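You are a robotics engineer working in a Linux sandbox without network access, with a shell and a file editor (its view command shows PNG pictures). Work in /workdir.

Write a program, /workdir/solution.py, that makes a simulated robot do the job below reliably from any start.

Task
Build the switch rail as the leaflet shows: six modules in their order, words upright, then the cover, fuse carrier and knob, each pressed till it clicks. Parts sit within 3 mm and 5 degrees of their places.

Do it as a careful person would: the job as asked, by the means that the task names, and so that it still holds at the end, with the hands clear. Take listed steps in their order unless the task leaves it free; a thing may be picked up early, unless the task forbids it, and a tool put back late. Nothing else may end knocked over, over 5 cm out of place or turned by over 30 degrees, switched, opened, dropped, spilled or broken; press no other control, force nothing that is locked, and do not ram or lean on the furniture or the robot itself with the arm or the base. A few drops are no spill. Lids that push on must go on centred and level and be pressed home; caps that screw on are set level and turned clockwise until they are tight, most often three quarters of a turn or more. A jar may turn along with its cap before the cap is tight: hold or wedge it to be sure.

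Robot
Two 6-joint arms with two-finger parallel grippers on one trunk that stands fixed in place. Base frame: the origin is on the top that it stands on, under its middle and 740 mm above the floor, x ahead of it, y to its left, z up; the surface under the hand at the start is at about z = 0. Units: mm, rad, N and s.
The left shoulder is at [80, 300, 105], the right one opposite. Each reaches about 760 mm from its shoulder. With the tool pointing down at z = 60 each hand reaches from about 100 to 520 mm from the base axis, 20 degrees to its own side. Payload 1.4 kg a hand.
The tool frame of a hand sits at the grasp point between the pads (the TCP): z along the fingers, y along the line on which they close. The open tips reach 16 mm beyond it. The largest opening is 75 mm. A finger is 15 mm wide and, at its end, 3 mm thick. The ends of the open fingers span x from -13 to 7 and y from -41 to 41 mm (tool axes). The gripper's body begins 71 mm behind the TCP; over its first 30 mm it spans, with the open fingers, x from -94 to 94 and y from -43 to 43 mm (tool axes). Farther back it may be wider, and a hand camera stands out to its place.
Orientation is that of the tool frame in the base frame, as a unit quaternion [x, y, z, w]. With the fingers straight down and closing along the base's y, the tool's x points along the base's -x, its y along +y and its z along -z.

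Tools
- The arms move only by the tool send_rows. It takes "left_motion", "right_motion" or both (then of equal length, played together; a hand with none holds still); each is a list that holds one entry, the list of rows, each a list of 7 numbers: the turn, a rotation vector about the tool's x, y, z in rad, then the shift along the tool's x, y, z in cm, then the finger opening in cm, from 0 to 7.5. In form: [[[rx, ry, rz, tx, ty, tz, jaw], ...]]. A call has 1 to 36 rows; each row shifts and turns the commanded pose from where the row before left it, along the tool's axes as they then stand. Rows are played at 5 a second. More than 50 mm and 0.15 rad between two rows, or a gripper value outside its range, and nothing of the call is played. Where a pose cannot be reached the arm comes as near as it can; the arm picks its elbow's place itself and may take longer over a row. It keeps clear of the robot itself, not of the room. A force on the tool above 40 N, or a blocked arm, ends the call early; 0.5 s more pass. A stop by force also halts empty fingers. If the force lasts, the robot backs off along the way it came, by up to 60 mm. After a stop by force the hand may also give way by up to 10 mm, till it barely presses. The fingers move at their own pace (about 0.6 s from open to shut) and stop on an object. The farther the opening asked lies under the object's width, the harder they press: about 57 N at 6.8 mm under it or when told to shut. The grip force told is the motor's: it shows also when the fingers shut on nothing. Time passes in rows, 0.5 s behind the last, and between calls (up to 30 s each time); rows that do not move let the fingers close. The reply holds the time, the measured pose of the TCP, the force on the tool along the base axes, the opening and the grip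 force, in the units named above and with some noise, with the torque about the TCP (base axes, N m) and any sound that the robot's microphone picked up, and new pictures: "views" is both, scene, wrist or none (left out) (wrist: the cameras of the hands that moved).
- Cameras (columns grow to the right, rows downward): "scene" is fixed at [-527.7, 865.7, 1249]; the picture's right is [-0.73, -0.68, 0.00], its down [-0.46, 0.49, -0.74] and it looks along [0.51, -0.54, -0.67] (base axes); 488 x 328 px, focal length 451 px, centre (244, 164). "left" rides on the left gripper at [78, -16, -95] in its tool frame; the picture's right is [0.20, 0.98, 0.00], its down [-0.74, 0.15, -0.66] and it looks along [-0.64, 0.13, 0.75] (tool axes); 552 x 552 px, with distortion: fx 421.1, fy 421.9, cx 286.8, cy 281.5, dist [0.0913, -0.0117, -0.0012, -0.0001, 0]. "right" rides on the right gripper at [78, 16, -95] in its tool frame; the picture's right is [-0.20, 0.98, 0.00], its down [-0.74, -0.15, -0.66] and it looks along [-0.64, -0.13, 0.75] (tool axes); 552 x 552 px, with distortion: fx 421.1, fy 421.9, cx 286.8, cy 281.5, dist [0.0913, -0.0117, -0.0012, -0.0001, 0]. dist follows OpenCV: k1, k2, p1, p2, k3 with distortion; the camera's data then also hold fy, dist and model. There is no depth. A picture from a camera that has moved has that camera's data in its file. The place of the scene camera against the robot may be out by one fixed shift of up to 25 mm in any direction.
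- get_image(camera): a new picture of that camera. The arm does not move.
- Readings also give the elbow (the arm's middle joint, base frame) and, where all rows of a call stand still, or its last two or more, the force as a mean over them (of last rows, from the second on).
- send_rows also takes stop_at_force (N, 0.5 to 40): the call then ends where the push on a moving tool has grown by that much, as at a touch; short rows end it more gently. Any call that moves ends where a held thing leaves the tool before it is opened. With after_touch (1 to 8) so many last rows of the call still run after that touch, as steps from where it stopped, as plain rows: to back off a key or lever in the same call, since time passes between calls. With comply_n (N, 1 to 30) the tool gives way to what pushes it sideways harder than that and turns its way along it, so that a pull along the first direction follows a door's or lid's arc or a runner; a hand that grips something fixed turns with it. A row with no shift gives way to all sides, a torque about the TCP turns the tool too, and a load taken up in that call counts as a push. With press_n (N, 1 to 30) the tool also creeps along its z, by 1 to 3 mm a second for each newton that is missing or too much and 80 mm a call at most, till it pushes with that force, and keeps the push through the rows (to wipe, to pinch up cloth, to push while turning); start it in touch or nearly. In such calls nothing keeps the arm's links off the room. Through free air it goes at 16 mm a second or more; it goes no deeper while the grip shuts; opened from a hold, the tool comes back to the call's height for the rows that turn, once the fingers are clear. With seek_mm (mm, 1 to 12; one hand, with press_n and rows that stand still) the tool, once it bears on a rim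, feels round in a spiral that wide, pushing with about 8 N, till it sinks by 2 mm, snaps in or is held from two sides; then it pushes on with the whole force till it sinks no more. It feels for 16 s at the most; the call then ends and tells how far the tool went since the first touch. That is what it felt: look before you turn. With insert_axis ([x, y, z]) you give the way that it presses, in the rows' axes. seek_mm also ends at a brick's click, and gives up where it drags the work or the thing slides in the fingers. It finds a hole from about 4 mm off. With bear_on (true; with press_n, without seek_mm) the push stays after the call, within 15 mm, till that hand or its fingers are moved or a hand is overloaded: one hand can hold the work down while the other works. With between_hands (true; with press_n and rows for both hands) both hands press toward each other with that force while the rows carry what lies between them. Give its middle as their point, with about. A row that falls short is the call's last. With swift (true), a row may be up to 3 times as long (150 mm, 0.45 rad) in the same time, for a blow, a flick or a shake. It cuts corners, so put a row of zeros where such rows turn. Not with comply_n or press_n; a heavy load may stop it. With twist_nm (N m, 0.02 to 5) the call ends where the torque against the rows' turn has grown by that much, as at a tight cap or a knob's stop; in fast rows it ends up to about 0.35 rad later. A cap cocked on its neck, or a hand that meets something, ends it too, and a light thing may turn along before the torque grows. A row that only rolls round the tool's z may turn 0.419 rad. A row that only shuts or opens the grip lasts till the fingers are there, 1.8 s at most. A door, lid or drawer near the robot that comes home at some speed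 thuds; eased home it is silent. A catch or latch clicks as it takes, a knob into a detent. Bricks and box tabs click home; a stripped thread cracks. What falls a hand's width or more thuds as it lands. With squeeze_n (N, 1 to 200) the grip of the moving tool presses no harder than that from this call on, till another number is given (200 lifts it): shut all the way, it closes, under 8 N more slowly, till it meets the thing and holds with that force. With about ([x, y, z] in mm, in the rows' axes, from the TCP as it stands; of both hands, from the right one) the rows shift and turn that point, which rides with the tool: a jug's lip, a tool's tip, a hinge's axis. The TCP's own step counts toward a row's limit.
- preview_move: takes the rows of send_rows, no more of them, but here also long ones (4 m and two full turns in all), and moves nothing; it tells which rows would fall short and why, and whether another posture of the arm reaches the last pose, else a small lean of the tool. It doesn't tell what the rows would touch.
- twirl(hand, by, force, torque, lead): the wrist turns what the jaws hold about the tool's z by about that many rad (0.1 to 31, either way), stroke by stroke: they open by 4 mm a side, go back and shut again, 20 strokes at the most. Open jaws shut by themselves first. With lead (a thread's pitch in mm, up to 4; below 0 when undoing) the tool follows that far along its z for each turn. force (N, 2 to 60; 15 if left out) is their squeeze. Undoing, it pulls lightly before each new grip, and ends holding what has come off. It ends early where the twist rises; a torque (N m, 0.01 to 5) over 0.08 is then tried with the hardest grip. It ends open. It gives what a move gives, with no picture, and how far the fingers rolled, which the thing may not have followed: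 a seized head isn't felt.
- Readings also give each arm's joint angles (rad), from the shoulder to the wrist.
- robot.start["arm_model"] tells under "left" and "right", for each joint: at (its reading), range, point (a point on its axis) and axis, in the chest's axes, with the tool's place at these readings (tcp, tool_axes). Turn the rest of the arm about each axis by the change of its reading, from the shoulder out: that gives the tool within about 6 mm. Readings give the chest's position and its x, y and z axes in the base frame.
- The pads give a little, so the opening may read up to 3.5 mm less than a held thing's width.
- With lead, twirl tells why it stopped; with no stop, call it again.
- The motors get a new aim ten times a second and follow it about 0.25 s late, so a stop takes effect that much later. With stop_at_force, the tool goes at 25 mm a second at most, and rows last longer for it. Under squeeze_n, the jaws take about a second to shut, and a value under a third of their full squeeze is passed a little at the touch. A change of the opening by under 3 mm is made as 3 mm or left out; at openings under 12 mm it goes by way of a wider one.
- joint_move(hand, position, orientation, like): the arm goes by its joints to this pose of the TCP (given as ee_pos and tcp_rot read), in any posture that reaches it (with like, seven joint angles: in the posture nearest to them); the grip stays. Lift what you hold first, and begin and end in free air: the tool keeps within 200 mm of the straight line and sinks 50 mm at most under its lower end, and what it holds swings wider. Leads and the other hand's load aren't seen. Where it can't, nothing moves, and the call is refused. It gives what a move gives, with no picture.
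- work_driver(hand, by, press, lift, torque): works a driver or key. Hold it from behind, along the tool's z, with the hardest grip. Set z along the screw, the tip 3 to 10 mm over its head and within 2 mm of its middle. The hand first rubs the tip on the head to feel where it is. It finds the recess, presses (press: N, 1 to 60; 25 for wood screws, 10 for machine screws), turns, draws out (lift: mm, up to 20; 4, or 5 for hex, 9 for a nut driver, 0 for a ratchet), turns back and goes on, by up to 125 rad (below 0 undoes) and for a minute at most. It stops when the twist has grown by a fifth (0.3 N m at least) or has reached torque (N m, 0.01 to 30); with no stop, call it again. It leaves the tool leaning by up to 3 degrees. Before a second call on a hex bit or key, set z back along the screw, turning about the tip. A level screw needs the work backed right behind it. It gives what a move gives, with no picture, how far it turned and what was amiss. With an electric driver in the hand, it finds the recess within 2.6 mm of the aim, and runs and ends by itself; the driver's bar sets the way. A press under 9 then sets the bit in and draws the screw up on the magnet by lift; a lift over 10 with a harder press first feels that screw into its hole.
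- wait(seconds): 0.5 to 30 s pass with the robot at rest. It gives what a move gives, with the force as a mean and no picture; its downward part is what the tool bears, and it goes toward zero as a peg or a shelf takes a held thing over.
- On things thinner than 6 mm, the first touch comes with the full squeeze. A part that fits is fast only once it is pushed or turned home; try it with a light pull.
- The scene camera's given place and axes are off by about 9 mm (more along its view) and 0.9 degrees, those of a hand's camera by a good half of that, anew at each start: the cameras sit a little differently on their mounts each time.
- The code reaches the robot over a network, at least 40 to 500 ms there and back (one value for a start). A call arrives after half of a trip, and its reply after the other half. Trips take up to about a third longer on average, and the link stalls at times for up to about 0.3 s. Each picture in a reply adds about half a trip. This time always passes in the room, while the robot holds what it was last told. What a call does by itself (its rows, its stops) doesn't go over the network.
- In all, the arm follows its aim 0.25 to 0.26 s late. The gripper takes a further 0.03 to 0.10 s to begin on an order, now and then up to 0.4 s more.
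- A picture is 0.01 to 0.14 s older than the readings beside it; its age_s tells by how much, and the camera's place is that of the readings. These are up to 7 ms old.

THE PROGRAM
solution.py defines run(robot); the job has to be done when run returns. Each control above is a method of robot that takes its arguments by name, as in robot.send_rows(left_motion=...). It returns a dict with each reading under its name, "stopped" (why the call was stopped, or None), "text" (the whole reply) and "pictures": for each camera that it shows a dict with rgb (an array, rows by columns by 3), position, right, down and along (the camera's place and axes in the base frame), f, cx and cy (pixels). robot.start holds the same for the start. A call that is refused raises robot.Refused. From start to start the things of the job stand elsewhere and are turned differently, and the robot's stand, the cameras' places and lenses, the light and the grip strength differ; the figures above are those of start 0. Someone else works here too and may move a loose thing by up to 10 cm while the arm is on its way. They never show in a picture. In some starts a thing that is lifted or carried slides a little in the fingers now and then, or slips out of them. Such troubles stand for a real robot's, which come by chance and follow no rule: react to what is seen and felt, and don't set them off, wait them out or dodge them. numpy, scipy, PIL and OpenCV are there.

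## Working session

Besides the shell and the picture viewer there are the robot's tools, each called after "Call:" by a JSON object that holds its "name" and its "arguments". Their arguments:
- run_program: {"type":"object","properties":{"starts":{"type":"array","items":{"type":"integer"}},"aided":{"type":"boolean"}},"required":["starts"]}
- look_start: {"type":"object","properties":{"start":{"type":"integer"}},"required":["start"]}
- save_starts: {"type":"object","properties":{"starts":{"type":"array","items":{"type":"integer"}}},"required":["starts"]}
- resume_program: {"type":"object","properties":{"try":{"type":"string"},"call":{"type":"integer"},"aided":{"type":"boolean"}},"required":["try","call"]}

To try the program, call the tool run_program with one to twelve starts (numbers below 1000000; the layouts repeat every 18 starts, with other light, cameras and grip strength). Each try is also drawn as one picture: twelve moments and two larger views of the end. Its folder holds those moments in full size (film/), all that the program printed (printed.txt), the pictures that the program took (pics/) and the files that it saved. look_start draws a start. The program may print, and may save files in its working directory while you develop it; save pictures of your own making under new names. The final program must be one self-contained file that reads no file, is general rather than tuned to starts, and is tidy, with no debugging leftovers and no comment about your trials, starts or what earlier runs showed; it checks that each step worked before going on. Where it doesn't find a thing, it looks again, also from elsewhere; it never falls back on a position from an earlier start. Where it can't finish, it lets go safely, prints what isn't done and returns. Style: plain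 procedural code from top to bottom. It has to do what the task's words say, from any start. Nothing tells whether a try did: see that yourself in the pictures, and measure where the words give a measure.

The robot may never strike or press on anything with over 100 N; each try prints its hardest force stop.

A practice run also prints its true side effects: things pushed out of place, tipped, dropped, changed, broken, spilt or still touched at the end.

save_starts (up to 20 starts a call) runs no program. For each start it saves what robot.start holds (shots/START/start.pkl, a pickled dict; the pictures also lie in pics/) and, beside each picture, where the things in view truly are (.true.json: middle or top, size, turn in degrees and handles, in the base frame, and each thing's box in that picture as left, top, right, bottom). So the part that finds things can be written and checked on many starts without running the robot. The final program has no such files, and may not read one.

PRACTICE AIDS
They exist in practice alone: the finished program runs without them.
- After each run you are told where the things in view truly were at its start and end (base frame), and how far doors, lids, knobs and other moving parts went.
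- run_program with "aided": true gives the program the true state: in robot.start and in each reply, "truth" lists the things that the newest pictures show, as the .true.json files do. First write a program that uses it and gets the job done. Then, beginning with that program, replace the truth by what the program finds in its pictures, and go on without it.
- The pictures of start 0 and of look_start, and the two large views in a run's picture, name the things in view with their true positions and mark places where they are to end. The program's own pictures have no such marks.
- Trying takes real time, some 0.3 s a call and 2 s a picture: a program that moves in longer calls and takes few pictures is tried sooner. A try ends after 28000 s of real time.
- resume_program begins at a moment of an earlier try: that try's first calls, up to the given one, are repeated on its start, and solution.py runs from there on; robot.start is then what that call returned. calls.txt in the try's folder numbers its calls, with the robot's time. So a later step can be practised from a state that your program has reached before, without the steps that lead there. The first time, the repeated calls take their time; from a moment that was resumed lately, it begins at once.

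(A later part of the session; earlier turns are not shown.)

```bash
cd /workdir/dev; sed -n 420,860p final.py
```

```text
def furniture_blocks(job):
    """The trunk, the cartons, and the leaflet with the space behind its middle."""
    blocks = trunk_blocks(job)
    for kind, M in job["furniture"]:
        if kind == "leaflet":
            face = M @ frame(spin(0, -26.1 * DEG)) @ shift(z=130)
            blocks += [(face @ shift(y=y), np.array([x, y, 170]), 0) for x, y in ((213, 3), (150, 60))]
        else:
            blocks.append(block(M, SHAPES[kind]))
    return blocks


def fixed_blocks(job):
    """The furniture, and the rail with what it holds."""
    blocks, rail = furniture_blocks(job), SHAPES["rail"]
    if job["rail"] is not None:
        blocks += [block(job["rail"], pieces) for pieces in (rail[:9], rail[10:11], rail[13:15], rail[15:])]
        blocks += [block(job["rail"] @ SEATS[name], SHAPES[name]) for name in job["seated"]]
    return blocks


def part_blocks(job, but=None):
    return [block(M, SHAPES[name]) for name, M in job["loose"].items() if name != but]


def all_blocks(job, but=None):
    return fixed_blocks(job) + part_blocks(job, but)


def arm_blocks(job, hand, q=None):
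    """An arm as an obstacle to the other one, as it stands or at the motor angles q."""
    tool, joints, _ = chain(job["arms"][hand], angles_now(job, hand) if q is None else q)
    return [rod(joints[1], joints[2], 50), rod(joints[2], joints[3], 50), rod(joints[3], joints[5], 70),
            (tool @ shift(0, 0, -60), np.array([105, 65, 75]), 0)]


def gaps(points, blocks):
    """The distance of each point from the nearest block, up to 150 mm."""
    flat = points.reshape(-1, 3).astype(np.float32)
    out = np.full(len(flat), 150, np.float32)
    for M, half, rounding in blocks:
        local = np.abs((flat - M[:3, 3].astype(np.float32)) @ M[:3, :3].astype(np.float32))
        x, y, z = (local[:, i] - np.float32(half[i]) for i in range(3))
        outside = np.sqrt(np.maximum(x, 0) ** 2 + np.maximum(y, 0) ** 2 + np.maximum(z, 0) ** 2)
        out = np.minimum(out, outside + np.minimum(np.maximum(np.maximum(x, y), z), 0) - rounding)
    return out.reshape(points.shape[:-1])


def clearance(G, balls, blocks):
    """For each tool pose, the smallest gap between the balls and the blocks or, the tips apart, the mat."""
    points = apply(G, balls[:, :3])
    above = np.where(balls[:, 3] < 1.5, 150, points[..., 2] - 6 * (balls[:, 3] > 10))
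    return (np.minimum(gaps(points, blocks), above) - balls[:, 3]).min(-1)


def own_gap(arm, q, G):
    """The gap between the gripper and the space that the robot keeps round its upper arm and both posts."""
    joints = chain(arm, q)[1]
    points = apply(G, [(x, s * y, z) for x, y, z in ((68, 12, -119), (-10, 44, -56), (-69, 41, -93), (0, 0, 8))
                       for s in (-1, 1)])
    foot, other = (joints[..., :1, :] * [1, side, 0] for side in (1, -1))
    gap = 100 * (2.85 - q[..., 2])
    for a, b, radius in ((joints[..., 1:2, :], joints[..., 2:3, :], 76), (foot, foot + [0, 0, 102], 89),
                         (other, other + [0, 0, 150], 105)):
        along = ((points - a) * (b - a)).sum(-1, keepdims=True) / np.square(b - a).sum(-1, keepdims=True)
        gap = np.minimum(gap, np.linalg.norm(points - a - np.clip(along, 0, 1) * (b - a), axis=-1).min(-1) - radius)
    return gap


# ---------------------------------------------------------------- moves

def send(job, hand, rows, **options):
    """Plays rows, keeps the readings and counts the catches that are heard to take and to let go."""
    for first in range(0, len(rows), 36):
        part = [[float(v) for v in row] for row in rows[first:first + 36]]
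        job["reply"] = job["robot"].send_rows(**{hand + "_motion": [part]}, **options)
        heard = job["reply"].get("heard", "")
        job["clicks"] += heard.count("snap") + heard.count("click") - heard.count("pop")
        if job["reply"]["stopped"]:
            break
    return job["reply"]


def still(job, hand, count):
    """Rows in which the tool does not move."""
    return [[0, 0, 0, 0, 0, 0, job["arms"][hand]["jaw"] / 10]] * count


def rows_through(job, hand, path, pace):
    """Rows from where the motors stand through the motor angles in path, pace mm at most each."""
    poses = chain(job["arms"][hand], np.array([angles_now(job, hand), *path]))[0]
    rows = []
    for A, B in zip(poses, poses[1:]):
        twist, step = rotvec(A[:3, :3].T @ B[:3, :3]), B[:3, 3] - A[:3, 3]
        count = int(max(size(twist) / 0.14, size(step) / pace)) + 1
        for i in range(count):
            R = A[:3, :3] @ turn(twist * i / count)
            rows.append([*twist / count, *R.T @ step / count / 10, job["arms"][hand]["jaw"] / 10])
    return rows


def glide(job, hand, goal, pace=12, **options):
    """Moves the tool straight to a nearby pose; tells whether it got there without a stop."""
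    arm = job["arms"][hand]
    q = np.clip(reach(arm, goal)[0], *arm["limits"].T)
    return not send(job, hand, rows_through(job, hand, [q], pace) + still(job, hand, 1), **options)["stopped"]


def set_jaw(job, hand, opening):
    """Opens or shuts the fingers; returns the opening that they come to."""
    job["arms"][hand]["jaw"] = float(np.clip(opening, 0, 75))
    send(job, hand, still(job, hand, 3))
    return width_now(job, hand)


def moving_balls(job, hand):
    """The gripper's balls, with those of the part that it holds."""
    arm = job["arms"][hand]
    balls, load = hand_balls(max(width_now(job, hand), arm["jaw"])), arm["load"]
    if load is not None:
        points = apply(load["pose"], edge_samples(SHAPES[load["name"]], 25)[0])
        balls = np.vstack([balls, np.c_[points, np.full(len(points), 2.0)]])
    return balls


def room_gauge(job, hand, other=None):
    """A function that tells, for motor angles, the gripper's gaps to things, the mat and its own arm."""
    arm = job["arms"][hand]
    blocks = all_blocks(job) + arm_blocks(job, OTHER[hand], other)
    balls = moving_balls(job, hand)

    def room(q):
        G = true_tool(arm, q)
        points = apply(G, balls[:, :3])
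        return np.c_[(gaps(points, blocks) - balls[:, 3]).min(1),
                     (points[..., 2] - balls[:, 3]).min(1) - job["floor"], own_gap(arm, q, G)]
    return room


def route(job, hand, goal):
    """Motor angles along a short and clear way to the goal, through raised or random postures."""
    arm, room, weights = job["arms"][hand], room_gauge(job, hand), np.array([1, 1, 1, 0.6, 0.6, 0.4])
    ends = np.array([angles_now(job, hand), reach(arm, goal)[0]])
    raised = reach(arm, np.array([shift(z=z) @ G for G in (tool_now(job, hand), goal) for z in (20, 45, 80, 130)]))[0]
    drawn = ends[0] + job["dice"].random((200, 1)) * (ends[1] - ends[0]) + job["dice"].normal(0, 0.33, (200, 6))
    vias = np.clip(np.vstack([raised, drawn]), arm["limits"][:, 0] + 0.03, arm["limits"][:, 1] - 0.03)
    vias = vias[(room(vias).min(1) > 12) & (room(vias)[:, 1] < 220) & (reach(arm, true_tool(arm, vias))[1] > 0.02)]
    nodes, at_ends = np.vstack([ends, vias[:70]]), room(ends)

    def leg(i, j):
        count = int(np.abs((nodes[j] - nodes[i]) * weights).max() / 0.03) + 1
        return np.linspace(nodes[i], nodes[j], count + 1)[1:]

    def shortfall(path):
        from_ends = np.abs(path[:, None] - ends).max(2, keepdims=True) * 60 + at_ends - 1
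        return max(0, (np.minimum(from_ends.min(1), 12) - room(path)).max())

    costs = np.linalg.norm((nodes[:, None] - nodes) * weights, axis=2) + 0.05
    checked, best = {}, (np.inf, None)
    for _ in range(150):
        onward, way = dijkstra(costs, indices=1, return_predecessors=True)[1], [0]
        while way[-1] != 1:
            way.append(onward[way[-1]])
        legs = list(zip(way, way[1:]))
        fresh = [pair for pair in legs if pair not in checked]
        for i, j in fresh:
            checked[i, j] = checked[j, i] = shortfall(leg(i, j))
            costs[i, j] = costs[j, i] = costs[i, j] + checked[i, j] / 3
        if max(checked[pair] for pair in legs) < 7:
            best = min(best, (sum(costs[pair] for pair in legs), legs))
        if not fresh:
            break
    if best[1] is None:
        raise Setback("no clear way for the %s hand" % hand)
    return [q for pair in best[1] for q in leg(*pair)[::-2][::-1]]


def travel(job, hand, goal):
    """Moves the tool to the goal round everything that is known to be in the way."""
    rows = rows_through(job, hand, route(job, hand, goal), 40)
    stopped = send(job, hand, rows + still(job, hand, 1))["stopped"]
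    miss = offset(tool_now(job, hand), goal)
    if stopped or size(miss[:3]) > 15 or size(miss[3:]) > 0.1:
        raise Setback("the %s hand did not get there (%s)" % (hand, stopped or "it fell short"))


def park(job, hand):
    """Folds an arm away on its own side."""
    if np.abs(angles_now(job, hand) - PARKED).max() > 0.1:
        travel(job, hand, true_tool(job["arms"][hand], PARKED))


# ---------------------------------------------------------------- pictures

TONE_STEP, SCORE_STEP = 1 / 64, 1 / 30  # Tones and scores are kept as whole numbers of these steps.


def project(K, points):
    """The pixels of points given in the camera's frame."""
    return points[..., :2] / points[..., 2:] * [K[0, 0], K[1, 1]] + K[:2, 2]


def rays(K, pixels):
    """The lines of sight through pixels, each reaching to depth 1."""
    flat = (pixels - K[:2, 2]) / [K[0, 0], K[1, 1]]
    return np.concatenate([flat, np.ones(flat.shape[:-1] + (1,))], -1)


def sample(image, pixels):
    """The image at any pixel positions (rows, columns, 2); zero outside it."""
    pixels = np.clip(pixels, -1e4, 1e4).astype(np.float32)
    return cv2.remap(image, pixels[..., 0], pixels[..., 1], cv2.INTER_LINEAR)


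def disc(radius):
    return cv2.getStructuringElement(cv2.MORPH_ELLIPSE, (2 * int(radius) + 1,) * 2)


def cast(pieces, origins, directions):
    """The depth, paint and normal of what each ray hits first (MAT where it hits nothing)."""
    count = len(directions)
    depth, paint, normal = np.full(count, np.inf), np.zeros(count, int), np.zeros((count, 3))
    origins, directions = np.atleast_2d(origins).T.astype(np.float32), directions.T.astype(np.float32)
    for piece in pieces:
        normals = piece["normals"].astype(np.float32)
        slope = normals @ directions + np.float32(1e-12)
        t = (piece["offsets"].astype(np.float32)[:, None] - normals @ origins) / slope
        entries = np.where(slope < 0, t, -np.inf)
        entry = entries.max(0)
        hit = np.flatnonzero((entry < np.where(slope > 0, t, np.inf).min(0)) & (entry > 0) & (entry < depth))
        face = entries[:, hit].argmax(0)
        depth[hit], paint[hit], normal[hit] = entry[hit], piece["paints"][face], piece["normals"][face]
    return depth, paint, normal


def cast_from(view, pieces, M, pixels):
    """As cast, for pixels and the pose M in the camera's frame; metal that does not look up is a mirror."""
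    depth, paint, normal = cast(pieces, inv(M)[:3, 3], rays(view["K"], pixels).reshape(-1, 3) @ M[:3, :3])
    return depth, np.where((paint == METAL) & (normal @ (view["up"] @ M[:3, :3]) < 0.5), MIRROR, paint), normal


def silhouette(view, pieces, M, grow=0):
    """The pixels that the pieces cover at the pose M in the camera's frame."""
    mask = np.zeros(view["inside"].shape, np.uint8)
    for piece in pieces:
        a, b = apply(M, piece["starts"]), apply(M, piece["ends"])
        cut = (a[:, 2] > 5) != (b[:, 2] > 5)
        crossings = a[cut] + (b - a)[cut] * (5 - a[cut, 2:]) / (b - a)[cut, 2:]
        points = np.vstack([a[a[:, 2] > 5], b[b[:, 2] > 5], crossings])
        if len(points) > 2:
            outline = cv2.convexHull(np.round(project(view["K"], points) * 8).astype(np.int32))
            cv2.fillConvexPoly(mask, outline, 1, shift=3)
    return (cv2.dilate(mask, disc(grow)) if grow else mask) > 0


def paint_scores(arm, rgb, free):
    """How well each pixel (at half size) fits each paint: 0 for the best paint, down to -4."""
    logs = np.log(cv2.pyrDown(rgb.astype(np.float32)) + 8)
    colour = logs @ np.float32([[1 / 3, -0.5, 1], [1 / 3, 1, 0], [1 / 3, -0.5, -1]])
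    pixels = colour[free[::2, ::2]]
    mat = pixels[(pixels[:, 1] > 0.06) & (pixels[:, 1] < 0.22) & (abs(pixels[:, 2] - 0.05) < 0.27)]
    if len(mat) > 3000 or arm["mat"] is None:
        arm["mat"] = np.median(mat if len(mat) else pixels, axis=0)
    colour = colour - arm["mat"]
    grain = np.clip(np.exp(-0.9 * (colour[..., :1] + 0.6)), 1, 2.5) ** np.float32([0, 1, 1])
    fits = np.array([-0.5 * (((colour - mean) / spread / grain) ** 2).sum(2) for mean, spread in PAINTS])
    return np.int8(np.round(np.clip(fits - fits[:MIRROR].max(0), -4, 0) / SCORE_STEP))


def make_view(job, hand, picture):
    """A hand camera's picture, straightened, with what the fitting needs."""
    arm = job["arms"][hand]
    K = np.array([[picture["f"], 0, picture["cx"] - 0.5],
                  [0, picture.get("fy", picture["f"]), picture["cy"] - 0.5], [0, 0, 1]])
    straighten = lambda image: cv2.undistort(image, K, np.array(picture.get("dist", np.zeros(5)), float))
    rgb = straighten(picture["rgb"])
    inside = cv2.erode(straighten(np.full(rgb.shape[:2], 255, np.uint8)), disc(4), borderValue=0) > 250
    roots = 16 * np.sqrt(cv2.GaussianBlur(rgb.astype(np.float32), (0, 0), 0.6) + 4)
    tones = roots @ np.float32([[1 / 3, -0.75, 0.8], [1 / 3, 1.5, 0], [1 / 3, -0.75, -0.8]])
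    tones[..., 1:] = cv2.GaussianBlur(tones[..., 1:], (0, 0), 0.6)
    view = dict(hand=hand, K=K, tones=np.int16(tones / TONE_STEP), inside=inside, opening=width_now(job, hand),
                up=given_camera(picture)[2, :3], q=solve(arm, given_camera(picture) @ inv(arm["given_mount"]))[0])
    gripper = fingers(view["opening"]) + [box(122, 160, -100, -62, BLACK, x=-39)]
    view["free"] = inside & ~silhouette(view, gripper, inv(arm["mount"]), 5)
    view["scores"] = paint_scores(arm, rgb, view["free"])
    return view


def tones_at(view, pixels):
    """Brightness, greenness and warmth at the pixels, on a scale with even noise."""
    return sample(view["tones"], pixels) * np.float32(TONE_STEP)


def scores_of(view, paints):
    return view["scores"][paints] * np.float32(SCORE_STEP)


def any_shade(view, paint):
    """The scores of the paint, whichever way its face looks."""
    return scores_of(view, [paint, *SHADES[:, paint]]).max(0)


def look(job, hand):
    return make_view(job, hand, job["robot"].get_image(camera=hand)["pictures"][hand])


def camera_of(job, view):
    """Where the camera really was for a picture, by the present calibration."""
    arm = job["arms"][view["hand"]]
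    return true_tool(arm, view["q"]) @ arm["mount"]


def paint_gain(view, paint, free):
    """What each pixel gains from being taken for this paint rather than for the background."""
    return (scores_of(view, paint) - np.maximum(scores_of(view, MAT), -2)) * free[::2, ::2]


# ---------------------------------------------------------------- fitting shapes

def draw(pieces, camera, poses, beams):
    """The shade of paint that each of the camera's beams meets, with the pieces at each of the poses."""
    seen = inv(camera) @ poses
    origins = np.repeat(inv(seen)[:, :3, 3], len(beams), axis=0)
    _, paints, normals = cast(pieces, origins, (beams @ seen[:, :3, :3]).reshape(-1, 3))
    upward = (normals * np.repeat(poses[:, 2, :3], len(beams), axis=0)).sum(1) > 0.5
    return SHADES[upward.astype(int), np.where(paints == METAL, MIRROR, paints)].astype(np.uint8)


def match(view, camera, pieces, poses, free, span, grain, stiffness=100):
    """Slides each pose over the picture by up to span mm, in steps of grain mm, keeping near its height.

    Returns (gain in square mm, pose) for each, the best first.
    """
    K, seen = view["K"], inv(camera) @ poses
    middles = apply(seen, middle_of(pieces))
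    depth = middles[:, 2].mean()
    if depth < 40:
        return []
    stride, steps = grain * K[0, 0] / depth, int(span / grain)
    corners = apply(seen, corners_of(pieces)).reshape(-1, 3)
    pixels = project(K, np.c_[corners[:, :2], np.maximum(corners[:, 2], 20)])
    low = np.maximum(pixels.min(0), -steps * stride)
    counts = ((np.minimum(pixels.max(0), np.array(free.shape[::-1]) + steps * stride) - low) / stride + 2).astype(int)
    if counts.min() < 3:
        return []
    wide = low + stride * np.dstack(np.meshgrid(*[np.arange(-steps, n + steps) for n in counts]))
    beams = rays(K, wide[steps:steps + counts[1], steps:steps + counts[0]]).reshape(-1, 3)
    drawn = in_batches(lambda some: draw(pieces, camera, some, beams), poses, 20).reshape(-1, *counts[::-1])
    gains = {paint: sample(cv2.GaussianBlur(paint_gain(view, paint, free), (0, 0), stride / 6), wide / 2)
             for paint in np.unique(drawn) if paint != MAT}
    found = []
    for pose, middle, picture in zip(poses, middles, drawn):
        total = np.zeros((2 * steps + 1,) * 2, np.float32)
        for paint, gain in gains.items():
            total += cv2.matchTemplate(gain, (picture == paint).astype(np.float32), cv2.TM_CCORR)
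        row, column = np.unravel_index(total.argmax(), total.shape)
        beam = camera[:3, :3] @ rays(K, project(K, middle) + (np.array([column, row]) - steps) * stride)
        old = apply(camera, middle)
        weighed = beam * [1, 1, stiffness]
        new = camera[:3, 3] + beam * (weighed @ (old - camera[:3, 3])) / (weighed @ beam)
        found.append((total.max() * grain ** 2, frame(p=new - old) @ pose))
    return sorted(found, key=lambda item: -item[0])


def edge_samples(pieces, spacing):
    """Points along all edges of the pieces, and the edges' directions there."""
    a, b = (np.vstack([piece[key] for piece in pieces]) for key in ("starts", "ends"))
    lengths = np.linalg.norm(b - a, axis=1)
    counts = np.maximum(1, np.round(lengths / spacing)).astype(int)
    edge = np.repeat(np.arange(len(a)), counts)
    share = np.concatenate([(np.arange(n) + 0.5) / n for n in counts])
    return a[edge] + (b - a)[edge] * share[:, None], ((b - a) / lengths[:, None])[edge]


def visible_edges(view, pieces, M, points, directions, free, crowd, screens=()):
    """The edge points that show at the pose M: their numbers, pixels, normals and both paints.

    Creases within crowd pixels of a change of paint are left out, as they would be taken for it.
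    """
    K, seen = view["K"], apply(M, points)
    index = np.flatnonzero(seen[:, 2] > 20)
    pixels = project(K, seen[index])
    shown = sample(free.astype(np.float32), pixels[None])[0] > 0.99 if len(index) else np.zeros(0, bool)
    index, pixels = index[shown], pixels[shown]
    along = project(K, seen[index] + 0.1 * directions[index] @ M[:3, :3].T) - pixels
    normals = np.c_[-along[:, 1], along[:, 0]] / (np.linalg.norm(along, axis=1)[:, None] + 1e-12)
    (d1, p1, n1), (d2, p2, n2) = (cast_from(view, pieces, M, pixels + s * normals) for s in (-0.1, 0.1))
    near = np.minimum(d1, d2)
    keep = abs(near - seen[index, 2]) < 0.6
    keep &= (p1 != p2) | (np.maximum(d1, d2) > near + 0.8) | ((n1 * n2).sum(1) < 0.8)
    keep &= cast(screens, np.zeros(3), rays(K, pixels))[0] > near - 1
    strong = keep & (p1 != p2)
    if strong.any():
        keep &= strong | (cKDTree(pixels[strong]).query(pixels)[0] > crowd)
    return index[keep], pixels[keep], normals[keep], p1[keep], p2[keep]


def find_edges(view, pixels, normals, before, after, span):
    """How far along its normal each edge lies in the picture, and how clear it is (0 to 1)."""
    steps = np.arange(-span - 1.5, span + 1.6, 0.5)
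    line = pixels[:, None] + steps[:, None] * normals[:, None]
    profile = sum(tones_at(view, line + k * normals[:, None, ::-1] * [1, -1]) for k in (-1.5, 0, 1.5)) / 3
    slope, steps = profile[:, 3:] - profile[:, :-3], (steps[3:] + steps[:-3]) / 2
    strength = np.linalg.norm(slope, axis=2)
    expected = (PAINTS[after, 0] - PAINTS[before, 0]) / (PAINTS[after, 1] ** 2 + PAINTS[before, 1] ** 2)
    fitting = (slope * (expected * [1, 0.4, 0.8])[:, None]).sum(2) >= 0
    fitting |= (np.maximum(before, after) == MIRROR)[:, None]
    peak = (strength[:, 1:-1] >= strength[:, 2:]) & (strength[:, 1:-1] > strength[:, :-2]) & fitting[:, 1:-1]
    merit = peak * np.sqrt(strength[:, 1:-1]) * np.exp(-0.5 * (steps[1:-1] / span) ** 2)
    row, best = np.arange(len(pixels)), merit.argmax(1) + 1
    a, b, c = strength[row, best - 1], strength[row, best], strength[row, best + 1]
    clear = np.clip((b - 3) / 8, 0, 1) * (merit.max(1) > 0)
    return np.where(clear > 0, steps[best] + 0.25 * (a - c) / np.minimum(a - 2 * b + c, -1e-6), span), clear


def fit_edges(sights, pose, pivot, slack, spans, spacing):
    """Refines a pose on the edges in some pictures; returns it and the share of edges that agree.

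    Each sight is (view, camera, pieces, free pixels, pieces that may hide them). slack is how far
    the pose may be off, in mm and rad along the axes of the frame that it is given in.
    """
    samples = [edge_samples(sight[2], spacing) for sight in sights]
    prior, stiffness = pose, 1 / np.square(slack)
    for span in spans:
        found = []
        for (view, camera, pieces, free, screens), (points, directions) in zip(sights, samples):
            index, pixels, normals, before, after = visible_edges(
                view, pieces, inv(camera) @ pose, points, directions, free, span + 4, moved(screens, inv(camera)))
            if len(index) < 15:
                continue
            away, clear = find_edges(view, pixels, normals, before, after, span)
            faint = (before == after) | ((np.maximum(before, after) == MIRROR) & (np.minimum(before, after) == MAT))
            found.append((view["K"], camera, points[index], normals, (pixels * normals).sum(1) + away, clear, faint))
        if not found:
            return pose, 0.0
        for _ in range(4):
            centre = apply(pose, pivot)
            H, g, agreeing, counted = np.diag(stiffness), stiffness * offset(pose, prior, pivot), 0, 0
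            for K, camera, points, normals, target, clear, faint in found:
                placed = apply(pose, points)
                seen = apply(inv(camera), placed)
```

```bash
cd /workdir/dev; sed -n 860,1330p final.py
```

```text
                seen = apply(inv(camera), placed)
                miss = target - (project(K, seen) * normals).sum(1)
                pull = normals * [K[0, 0], K[1, 1]] / seen[:, 2:]
                pull = np.c_[pull, -(pull * seen[:, :2]).sum(1) / seen[:, 2]] @ camera[:3, :3].T
                J = np.c_[pull, np.cross(placed - centre, pull)]
                weight = clear / (1 + (4 * miss / span) ** 2) * 200 / max(len(miss), 100)
                H, g = H + J.T @ (J * weight[:, None]), g + J.T @ (weight * miss)
                worth = np.where(faint, 0.3, 1)
                agreeing, counted = agreeing + (worth * (abs(miss) < 1.2) * (clear > 0.1)).sum(), counted + worth.sum()
            pose = nudge(pose, np.linalg.solve(H, g), centre)
    return pose, agreeing / counted


def paint_agreement(view, camera, pieces, pose, free, screens=()):
    """The share of the shape that shows, and how well its paints fit there (0 to 1, the worst counting double)."""
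    M = inv(camera) @ pose
    corners = apply(M, corners_of(pieces))
    if corners[:, 2].min() < 10:
        return 0.0, 0.0
    outline = project(view["K"], corners)
    pixels = np.dstack(np.meshgrid(*np.linspace(outline.min(0), outline.max(0), 60).T))
    depth, paints, _ = cast_from(view, pieces, M, pixels)
    in_front = depth < cast_from(view, screens, inv(camera), pixels)[0] + 1
    paints = paints.reshape(60, 60)
    shown = in_front.reshape(60, 60) & (sample(free.astype(np.float32), pixels) > 0.5)
    if not shown.any():
        return 0.0, 0.0
    fits = [1 + sample(any_shade(view, paint), pixels / 2)[shown & (paints == paint)] / 4
            for paint in np.unique(paints[shown])]
    worst = min(fit.mean() for fit in fits if len(fit) > 0.05 * shown.sum())
    return shown.sum() / (paints != MAT).sum(), (np.concatenate(fits).mean() + worst) / 2


# ---------------------------------------------------------------- calibration

LOOSE = np.array([20, 20, 20, 0.15, 0.15, 0.15])
ON_MAT = np.array([30, 30, 0.6, 0.008, 0.008, 1])
NEAR_MAT = np.array([30, 30, 4, 0.012, 0.012, 1])
ERROR_SPREAD = np.r_[np.array([0.8, 1, 1.2, 2.5, 2, 3.5]) * DEG, 0.8, 0.8, 1.2, [0.3 * DEG] * 3, [15] * 3]
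UNKNOWNS = {"left": slice(0, 15), "right": slice(15, 30)}
SIGHT_SPREAD = np.r_[0.8, 0.8, 0.8, 0.25 * DEG, 0.25 * DEG, 0.2 * DEG]


def calibrate_camera(job, hand):
    """Finds where the camera really sits from the fingers' outlines at three openings."""
    arm = job["arms"][hand]
    for _ in range(3):
        sights = []
        for opening in (75, 45, 15):
            set_jaw(job, hand, opening)
            view = look(job, hand)
            rack = silhouette(view, [box(122, 160, -100, -52, BLACK, x=-39)], inv(arm["given_mount"]))
            sights.append((view, np.eye(4), fingers(view["opening"])[:3] + fingers(view["opening"])[4:7],
                           view["inside"] & ~rack, ()))
        fits = [fit_edges(sights, shift(z=depth) @ inv(arm["given_mount"]), np.array([78, 0, -95]),
                          np.array([6, 6, 8, 0.006, 0.006, 0.006]), (30, 20, 14, 8, 5, 3, 2), 1.5)
                for depth in (0, -8, 8)]
        pose, agreement = max(fits, key=lambda fit: fit[1])
        if agreement > 0.5:
            arm["mount"] = inv(pose)
            arm["view"] = look(job, hand)
            return
        glide(job, hand, shift(x=-70) @ tool_now(job, hand))
    raise Setback("the %s camera does not show the fingers clearly" % hand)


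def error_effects(arm, q, point):
    """How each of the arm's errors shifts and turns a thing seen at the point."""
    tool, joints, axes = chain(arm, q + arm["errors"][:6])
    R, point, none = tool[:3, :3], point - arm["errors"][12:], np.zeros((3, 3))
    return np.block([[np.cross(axes, point - joints).T, R, np.cross(R.T, point - tool[:3, 3]).T, np.eye(3)],
                     [axes.T, none, R, none]])


def calibrate_arms(job):
    """Fits both arms' errors and the rail's place to all sightings of the rail.

    Whatever its errors, an arm's tool is only a few mm off in the HOME posture.
    """
    arms, top = job["arms"], np.array([0, 0, RAIL_TOP])
    stiffness = np.diag(1 / np.r_[ERROR_SPREAD, ERROR_SPREAD, 1e3, 1e3, 10] ** 2)
    for hand, arm in arms.items():
        J = error_effects(arm, HOME, true_tool(arm, HOME)[:3, 3])[:3] / 3
        stiffness[UNKNOWNS[hand], UNKNOWNS[hand]] += J.T @ J
    for round_ in range(5):
        H, g = stiffness, -stiffness @ np.r_[arms["left"]["errors"], arms["right"]["errors"], 0, 0, 0]
        for sighting in job["sightings"]:
            hand = sighting["hand"]
            miss = offset(camera_of(job, sighting) @ sighting["rail"], job["rail"], top) / SIGHT_SPREAD
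            J = np.zeros((6, 33))
            J[:, UNKNOWNS[hand]] = error_effects(arms[hand], sighting["q"], apply(job["rail"], top))
            J[[0, 1, 5], [30, 31, 32]] = -1
            J /= SIGHT_SPREAD[:, None]
            weight = 1 / (1 + (miss @ miss) / 20) if round_ else 1
            H, g = H + weight * J.T @ J, g + weight * J.T @ miss
        step = np.linalg.solve(H, g)
        for hand, arm in arms.items():
            arm["errors"] = arm["errors"] + step[UNKNOWNS[hand]]
        job["rail"] = nudge(job["rail"], np.r_[step[30:32], 0, 0, 0, step[32]], job["rail"][:3, 3])
    job["doubt"] = np.linalg.inv(H)


def rail_pieces(job):
    """The shape of the rail with the parts that are in it."""
    return SHAPES["rail"] + [piece for name in job["seated"] for piece in moved(SHAPES[name], SEATS[name])]


def see_rail(job, view, free=None):
    """The rail's pose as this picture shows it, or None."""
    camera, pieces, top = camera_of(job, view), rail_pieces(job), np.array([0, 0, RAIL_TOP])
    free = view["free"] if free is None else free
    if sum(sighting["hand"] == view["hand"] for sighting in job["sightings"]) >= 4:
        starts, slack, spans = [job["rail"]], np.r_[2, 2, 2, [0.01] * 3], (10, 6, 4, 3, 2)
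    else:
        turned = job["rail"] @ frame(spin(2, np.arange(-9, 10, 3) * DEG))
        starts = [pose for _, pose in match(view, camera, pieces, turned, free, 45, 3)[:3]]
        slack, spans = LOOSE, (16, 12, 8, 6, 4, 3, 2)
    fits = [fit_edges([(view, camera, pieces, free, ())], pose, top, slack, spans, 4) for pose in starts]
    pose, agreement = max(fits, key=lambda fit: fit[1], default=(None, 0))
    return pose if agreement > 0.62 else None


def note_rail(job, view):
    """Adds a picture that shows much of the rail to the calibration."""
    camera = camera_of(job, view)
    if paint_agreement(view, camera, SHAPES["rail"][:9], job["rail"], view["free"])[0] < 0.55:
        return False
    pose = see_rail(job, view)
    if pose is not None:
        job["sightings"].append(dict(hand=view["hand"], q=view["q"], rail=inv(camera) @ pose))
        calibrate_arms(job)
    return pose is not None


def viewpoints(job, hand, target, distances):
    """Safe poses from which the camera sees the target: poses, motor angles and view directions."""
    arm = job["arms"][hand]
    yaw, tilt, roll, distance = (a.ravel() for a in np.meshgrid(
        np.arange(0, 360, 15) * DEG, np.arange(-42, 29, 10) * DEG, np.array([-20, 0, 20]) * DEG, distances))
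    R = spin(2, yaw) @ DOWN @ spin(1, -tilt) @ spin(0, roll)
    beams = R @ (arm["mount"][:3, :3] @ [0, -0.25, 0.97])
    G = frame(R, target - beams * distance[:, None] - R @ arm["mount"][:3, 3])
    q, margin = reach(arm, G)
    G, q, beams = G[margin > 0.08], q[margin > 0.08], beams[margin > 0.08]
    safe = room_gauge(job, hand, PARKED)(q).min(1) > 15
    return G[safe], q[safe], beams[safe]


def study_rail(job, hand):
    """Looks at the rail from the postures that tell most about this arm's errors."""
    arm = job["arms"][hand]
    park(job, OTHER[hand])
    tried, views = [], []
    for _ in range(12):
        top = apply(job["rail"], [0, 0, RAIL_TOP])
        G, q, beams = viewpoints(job, hand, top, (210, 260, 310, 360))
        doubt = job["doubt"][UNKNOWNS[hand], UNKNOWNS[hand]]
        effects = [error_effects(arm, angles, top) / SIGHT_SPREAD[:, None] for angles in q]
        worth = np.array([np.linalg.slogdet(np.eye(6) + J @ doubt @ J.T)[1] for J in effects])
        worth -= 4 * abs(G[:, :3, 0] @ job["rail"][:3, 0]) ** 4 + 20 * np.maximum(0, beams[:, 2] + 0.7)
        for angles in tried:
            worth -= 5 * (np.abs(q - angles).max(1) < 0.35)
        tried.append(q[worth.argmax()])
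        try:
            travel(job, hand, G[worth.argmax()])
        except Setback:
            continue
        view = look(job, hand)
        views += [view] * note_rail(job, view)
        if len(views) == 4:
            break
    if sum(sighting["hand"] == hand for sighting in job["sightings"]) < 3:
        raise Setback("the %s camera does not get a clear view of the rail" % hand)
    return views


# ---------------------------------------------------------------- finding things

GRID = (27, 63)
CELLS = np.c_[np.indices(GRID).reshape(2, -1).T * 20 + [40, -620], np.full(np.prod(GRID), 12.0)]


def known_pieces(job, view, but=None):
    """The pieces of everything that has been found, apart from the part `but`."""
    known = [drum(104, 104, 0, 120, BLACK, sides=10)]
    for arm in job["arms"].values():
        x, y, _ = arm["points"][0]
        known += [box(84, 208, 0, 10, BLACK, x=x, y=y), box(110, 90, 0, 170, BLACK, x=x + 10, y=y)]
    if job["rail"] is not None:
        known += moved(rail_pieces(job), job["rail"])
    for name, pose in [*job["furniture"], *job["loose"].items()]:
        known += moved(SHAPES[name], pose) if name != but else []
    arm = job["arms"][view["hand"]]
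    if arm["load"] is not None:
        known += moved(SHAPES[arm["load"]["name"]], true_tool(arm, view["q"]) @ arm["load"]["pose"])
    return known


def unexplained(job, view, but=None):
    """The free pixels that belong to nothing known, apart from the part `but`."""
    return view["free"] & ~silhouette(view, known_pieces(job, view, but), inv(camera_of(job, view)), 4)


def out_of_place(job, view, but=None):
    """The free pixels whose colour does not suit the low known thing there, and the depth of what is known."""
    camera, shape = camera_of(job, view), view["scores"].shape[1:]
    pixels = 2.0 * np.dstack(np.indices(shape)[::-1])
    depth, paints, _ = cast_from(view, known_pieces(job, view, but), inv(camera), pixels)
    depth, paints, fit = depth.reshape(shape), paints.reshape(shape), np.full(shape, -4.0)
    for paint in np.unique(paints):
        fit = np.maximum(fit, np.where(cv2.dilate(np.uint8(paints == paint), disc(3)), any_shade(view, paint), -4))
    heights = camera[2, 3] + np.minimum(depth, 1e4) * (rays(view["K"], pixels) @ camera[2, :3])
    odd = (fit < -2.5) & (paints != MAT) & (heights < np.where(paints == PAPER, 8, 75))
    full = lambda image: np.kron(image, np.ones((2, 2), image.dtype))
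    return full(odd) & view["free"], full(depth)


def find_large(job, views, name, yaws, area=lambda x, y: True):
    """The pose on the mat at which a large flat thing best fits all pictures, and how well it does."""
    grain = 3.0
    xs, ys = np.meshgrid(np.arange(-60, 800, grain), np.arange(-800, 800, grain))
    sights = [(view, inv(camera_of(job, view)), unexplained(job, view, name)) for view in views]
    half = int(np.linalg.norm(corners_of(SHAPES[name])[:, :2], axis=1).max() / grain) + 6
    steps = grain * np.arange(-half, half + 1)
    cells = np.dstack(np.meshgrid(steps, steps, 400))
    depth, paints, _ = cast(SHAPES[name], cells.reshape(-1, 3), np.tile([0, 0, -1.0], (cells[..., 0].size, 1)))
    heights, paints = (400 - depth).reshape(cells.shape[:2]), paints.reshape(cells.shape[:2])
    low = (paints != MAT) & (heights < 65)
    rim = (cv2.dilate(low.astype(np.uint8), disc(4)) > 0) & (paints == MAT)
    levels = np.where(low, np.round(np.maximum(heights, 0) / 10) * 10, 0)
    layers = []
    for level, paint in set(zip(levels[low | rim], paints[low | rim])):
        total, count = 0, 0.01
        for view, M, free in sights:
            seen = apply(M, np.dstack([xs, ys, np.full(xs.shape, level)]))
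            pixels = project(view["K"], np.dstack([seen[..., :2], np.maximum(seen[..., 2], 1)]))
            shown = sample(free.astype(np.float32), pixels)
            total = total + shown * (1 + sample(scores_of(view, paint), pixels / 2) / 2)
            count = count + shown
        layers.append(((total / count).astype(np.float32), ((low | rim) & (levels == level) & (paints == paint))))
    best = (-np.inf, None)
    for yaw in yaws:
        rotation, fit = cv2.getRotationMatrix2D((half, half), -yaw / DEG, 1), np.zeros(xs.shape, np.float32)
        for scores, stencil in layers:
            stencil = cv2.warpAffine(stencil.astype(np.float32), rotation, stencil.shape)
            fit += cv2.filter2D(scores, -1, stencil, borderType=cv2.BORDER_CONSTANT)
        fit = np.where(area(xs, ys), fit / (low | rim).sum(), -np.inf)
        i = np.unravel_index(fit.argmax(), fit.shape)
        if fit[i] > best[0]:
            best = (fit[i], frame(spin(2, yaw), (xs[i], ys[i], 0)))
    return best[1], best[0]


def find_furniture(job, views):
    """Finds the leaflet behind the rail and a carton to each side: each outline is to cover its paint and no mat."""
    job["furniture"] = []
    sights = [(view, inv(camera_of(job, view)), unexplained(job, view)[::2, ::2]) for view in views]
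    placed = lambda u: frame(spin(2, u[2] / 200 - 90 * DEG), job["rail"][:3, 3] + [u[0], u[1], 0])
    for name, side in (("leaflet", 0), ("carton", 1), ("carton", -1)):
        paint = SHAPES[name][0]["paints"][0]
        gains = [np.int8(free * ((scores_of(view, paint) > -1) - 2 * (scores_of(view, MAT) > -0.2)))
                 for view, _, free in sights]
        loss = lambda u: -sum(gain[silhouette(view, SHAPES[name], M @ placed(u))[::2, ::2]].sum()
                              for gain, (view, M, _) in zip(gains, sights))
        grid = [(x, 500 * side + y, 0) for x in range(80, 400, 45) for y in range(-225, 226, 45)]
        fits = [minimize(loss, u, method="Nelder-Mead",
                         options=dict(initial_simplex=u + 25 * np.eye(4, 3), xatol=1, fatol=50))
                for u in sorted(grid, key=loss)[:3]]
        fit = min(fits, key=lambda fit: fit.fun)
        if fit.fun < -1500:
            job["furniture"].append((name, placed(fit.x)))


def lying_poses(name, x, y):
    """The part's poses on the mat at a place, without those that look like another."""
    rests = {KNOB: [0, 2], CARRIER: [0, 1, 3, 5, 7], COVER: [0]}.get(name, [0, 1, 3, 5])
    poses = []
    for rest in RESTS[name][rests]:
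        level = abs(rest[2, 2]) > 0.99
        yaws = [0] if level and name == KNOB else np.arange(0, 180 if level or name == KNOB else 360, 12)
        poses += [frame(spin(2, yaw * DEG), (x, y, 0)) @ rest for yaw in yaws]
    return np.array(poses)


def refine(job, view, name, pose, slack=ON_MAT):
    """Fits a part's edges; returns its pose, how sure that is (0 to 1) and the share of it that shows."""
    camera, screens = camera_of(job, view), known_pieces(job, view, name)
    far = size(apply(pose, MIDDLES[name]) - camera[:3, 3])
    spans = [max(2, round(span * 200 / far)) for span in (7, 5, 3, 2, 1.5)]
    if name == KNOB and abs(pose[2, 2]) > 0.9:
        slack = np.r_[slack[:5], 0.001]
    pose, edges = fit_edges([(view, camera, SHAPES[name], view["free"], screens)], pose, MIDDLES[name],
                            slack, spans, 4 if name == COVER else 1.5)
    shown, paints = paint_agreement(view, camera, SHAPES[name], pose, view["free"], screens)
    return pose, edges * np.sqrt(paints), min(1, shown * (2.5 if name == COVER else 1))


def identify(job, view, names, place, free, span):
    """The part among the names that best explains the picture near a place: name, pose, sureness, share shown."""
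    camera, found = camera_of(job, view), []
    for name in names:
        rests = []
        for gain, pose in match(view, camera, SHAPES[name], lying_poses(name, *place[:2]), free, span, 2):
            rests.append(tuple(pose[2, :3].round(1)))
            found += [(gain, name, pose)] * (rests.count(rests[-1]) <= (7 if names == [KNOB] else 2))
    found.sort(key=lambda item: -item[0])
    results = [(gain, name, *refine(job, view, name, pose))
               for gain, name, pose in found[:10] if gain > max(150, 0.75 * found[0][0])]
    return max(results, key=lambda result: result[0] * result[3] ** 2, default=(0, None, None, 0, 0))[1:]


def identify_perched(job, view, name, place, free):
    """The pose, at any tilt and height, in which a part best explains the picture near a place; as refine."""
    camera, pieces, centred = camera_of(job, view), SHAPES[name], shift(*-MIDDLES[name])
    if name == COVER:
        angles = list(product(range(0, 180, 12), [-14, 0, 14], [-55, -25, 0, 25, 55, 90]))
        turns, span, grain, sway = Rotation.from_euler("ZYX", angles, degrees=True), 110, 4, [8, 5, 4]
    else:
        turns, span, grain, sway = Rotation.random(150 if name == KNOB else 500, job["dice"]), 24, 2, [10] * 3
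    found = match(view, camera, pieces, frame(turns.as_matrix(), place) @ centred, free, span, grain, 1)[:8]
    fits = []
    for _, pose in [item for item in found if item[0] > 150]:
        for share in (1, 0.5):
            steps = np.vstack([np.zeros(4), job["dice"].normal(0, share, (30, 4))])
            beam = apply(pose, MIDDLES[name]) - camera[:3, 3]
            poses = (frame(p=0.05 * steps[:, 3:] * beam) @ pose @ inv(centred)
                     @ frame(turn(steps[:, :3] * sway * DEG)) @ centred)
            pose = (match(view, camera, pieces, poses, free, 4 * grain, grain, 1) or [(0, pose)])[0][1]
        fits.append(refine(job, view, name, pose, LOOSE))
    fits = [fit for fit in fits if plausible(job, name, fit[0])]
    fits += [refine(job, view, name, fit[0], LOOSE) for fit in sorted(fits, key=lambda fit: -fit[1])[:2]]
    return max(fits, key=lambda fit: fit[1] * min(1, fit[2] + 0.3), default=(None, 0, 0))


def plausible(job, name, pose):
    """Whether a part could be at the pose: above the mat, borne by something, and not inside anything."""
    points = apply(pose, edge_samples(SHAPES[name], 15)[0])
    things = furniture_blocks(job) + part_blocks(job, name)
    things += [block(job["rail"] @ SEATS[other], SHAPES[other]) for other in job["seated"]]
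    borne = min(points[:, 2].min(), gaps(points, all_blocks(job, name)).min()) < 12
    outside = gaps(apply(pose, MIDDLES[name]), things) > (-3 if name == COVER else 3)
    return borne and outside and points[:, 2].min() > -12


def missing(job):
    """The parts whose place is not known."""
    held = [arm["load"]["name"] for arm in job["arms"].values() if arm["load"] is not None]
    return [name for name in PARTS if name not in (*job["loose"], *job["seated"], *held)]


def cells_round(place, spread):
    """Weights for the cells of the mat that fall off with their distance from a place."""
    return np.exp(-np.square(CELLS - place)[:, :2].sum(1) / spread ** 2)


def in_reach(job):
    """How likely each cell of the mat is to hold a part: near the rail and within the arms' reach."""
    stretch = np.min([np.linalg.norm(CELLS - arm["points"][0], axis=1) for arm in job["arms"].values()], axis=0)
    middle = 0 if job["rail"] is None else job["rail"][1, 3]
    near = np.clip((560 - stretch) / 80, 0, 1) * np.clip((560 - abs(CELLS[:, 1] - middle)) / 150, 0.05, 1)
    return near * (gaps(CELLS, trunk_blocks(job)) > 0)


def forget(job, name, place):
    """Takes a part for missing; it is to be looked for round the place first, then everywhere."""
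    job["loose"].pop(name, None)
    job["read"].discard(name)
    job["sure"].discard(name)
    job["wanted"] = np.maximum(job["wanted"], 0.1 * in_reach(job)) + 30 * cells_round(place, 120)


def recognise(job, view, name, pose):
    """Checks the top of a module seen at the pose against the others'; swaps the names if one fits far better."""
    M = inv(camera_of(job, view)) @ pose
    if name not in MODULES or inv(M)[2, 3] < -0.6 * size(M[:3, 3]):
        return name
    outline = project(view["K"], apply(M, box(24, 32, 24, 46, MAT)["corners"]))
    pixels = np.dstack(np.meshgrid(*np.linspace(outline.min(0), outline.max(0), 40).T))
    area = np.ptp(outline, axis=0).prod() * (M[2, 3] / view["K"][0, 0] / 40) ** 2
    scores = np.array([sample(scores_of(view, paint), pixels / 2).ravel() for paint in range(len(PAINTS))])
    scores[MAT], scores[[WHITE, GREY, METAL]] = np.maximum(scores[MAT], -2), scores[[WHITE, GREY, METAL]].max(0)
    scores *= area * sample(unexplained(job, view, name).astype(np.float32), pixels).ravel()
    beams, fits = rays(view["K"], pixels).reshape(-1, 3) @ M[:3, :3], {}
    for other in set(MODULES) & {*job["loose"], *missing(job)}:
        fits[other] = scores[cast(SHAPES[other], inv(M)[:3, 3], beams)[1], np.arange(len(beams))].sum()
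    best = max(fits, key=lambda other: fits[other] + 150 * (other == name))
    if best != name:
        places = {best: job["loose"].pop(name), name: job["loose"].pop(best, None)}
        job["loose"].update({key: place for key, place in places.items() if place is not None})
        job["read"] -= {name, best}
        job["sure"] -= {name, best}
    return best


def find_near(job, view, name, old, span):
    """Fits a part within span mm of an old pose; returns as refine does, and notes a sure fit."""
    camera, middle, free = camera_of(job, view), MIDDLES[name], unexplained(job, view, name)
    slack = NEAR_MAT
    if perched(name, old):
        slack, free = LOOSE / 2, free | out_of_place(job, view, name)[0]
    turned = np.array([nudge(old, np.r_[0, 0, 0, 0, 0, angle * DEG], apply(old, middle)) for angle in (-5, 0, 5)])
    starts = [old] + [pose for _, pose in match(view, camera, SHAPES[name], turned, free, span, 1.5, 3)[:1]]
    fits = [refine(job, view, name, start, slack) for start in starts]
    best = lambda: max(fits, key=lambda fit: fit[1] + 0.08 * any(fit is first for first in fits[:2]))
    if best()[1] < 0.8:
        beam = apply(starts[-1], middle) - camera[:3, 3]
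        fits += [refine(job, view, name, frame(p=share * beam) @ starts[-1], slack) for share in (-0.06, 0.06)]
    pose, sure, shown = best()
    if name == COVER:
        fits = [refine(job, view, name, pose @ shift(x=PITCH * windows), slack) for windows in (-3, -2, -1, 1, 2, 3)]
        pose, sure, shown = max([fit for fit in fits if fit[1] > sure + 0.04 and fit[2] > 0.6],
                                key=lambda fit: fit[1], default=(pose, sure, shown))
    if name in job["dropped"] and sure < 0.8:
        other = refine(job, view, name, pose, LOOSE)
        pose, sure, shown = other if other[1] > sure + 0.1 else (pose, sure, shown)
    searches = [lambda: identify(job, view, [name], apply(old, middle), free, span)[1:]] * (name != COVER)
    searches += [lambda: identify_perched(job, view, name, apply(old, middle), free)] * (name in job["dropped"])
    for search in searches:
        if sure < (0.85 if name == CARRIER else 0.6):
            other = search()
            if other[1] > max(sure + 0.1, 0.55) and other[2] > 0.6:
                pose, sure, shown = other
                pose = min(pose, pose @ HALF_TURN, key=lambda twin: size(offset(old, twin)[3:]))
                job["read"].discard(name)
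    if sure > 0.35 and shown > 0.3:
        job["loose"][name] = levelled(name, pose) if name in job["dropped"] else at_rest(name, pose)
    return pose, sure, shown


def take_stock(job, view, but=None):
    """Brings the places of the parts that a near picture shows up to date, and looks for missing ones."""
    camera = camera_of(job, view)
    for name in PARTS:
        if name == but or name not in job["loose"] or size(job["loose"][name][:3, 3] - camera[:3, 3]) > 330:
            continue
        pose = job["loose"][name]
        shown = paint_agreement(view, camera, SHAPES[name], pose, view["free"], known_pieces(job, view, name))[0]
        if shown > (0.55 if name == COVER or name in job["dropped"] else 0.8):
            pose, sure, shown = find_near(job, view, name, pose, 20)
            if sure < (0.3 if name in job["sure"] else 0.45):
                forget(job, name, job["loose"][name][:3, 3])
            elif sure > 0.55:
                job["sure"].add(recognise(job, view, name, pose))
    if missing(job):
        spot_parts(job, view)
    for name in job["dropped"] & {*missing(job)}:
        spot_dropped(job, view, name)


def patches_in(view, camera, odd, depth, least):
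    """The places of the patches of odd pixels, the fullest first; each is cleared from odd when it has been told."""
    places = apply(camera, rays(view["K"], np.dstack(np.indices(odd.shape)[::-1])) * depth[..., None])
    odd &= (depth < 480) & (abs(places[..., 0] - 310) < 330) & (abs(places[..., 1]) < 680)
    for _ in range(12):
        fullness = cv2.GaussianBlur(odd.astype(np.float32), (0, 0), 7 * view["K"][0, 0] / camera[2, 3])
        seed = np.unravel_index(fullness.argmax(), odd.shape)
        if fullness[seed] < least:
            return
        distances = np.linalg.norm(places - places[seed], axis=2)
        yield places[seed], distances
        odd &= distances > 18


def mat_depth(view, camera):
    """For each pixel, the depth at which it sees the middle of a part on the mat, and whether it is not mat."""
    falls = rays(view["K"], np.dstack(np.indices(view["free"].shape)[::-1])) @ camera[2, :3]
    other = cv2.resize(scores_of(view, MAT), view["free"].shape[::-1]) < -2.5
    return (15 - camera[2, 3]) / np.minimum(falls, -0.01), other


def spot_parts(job, view):
```

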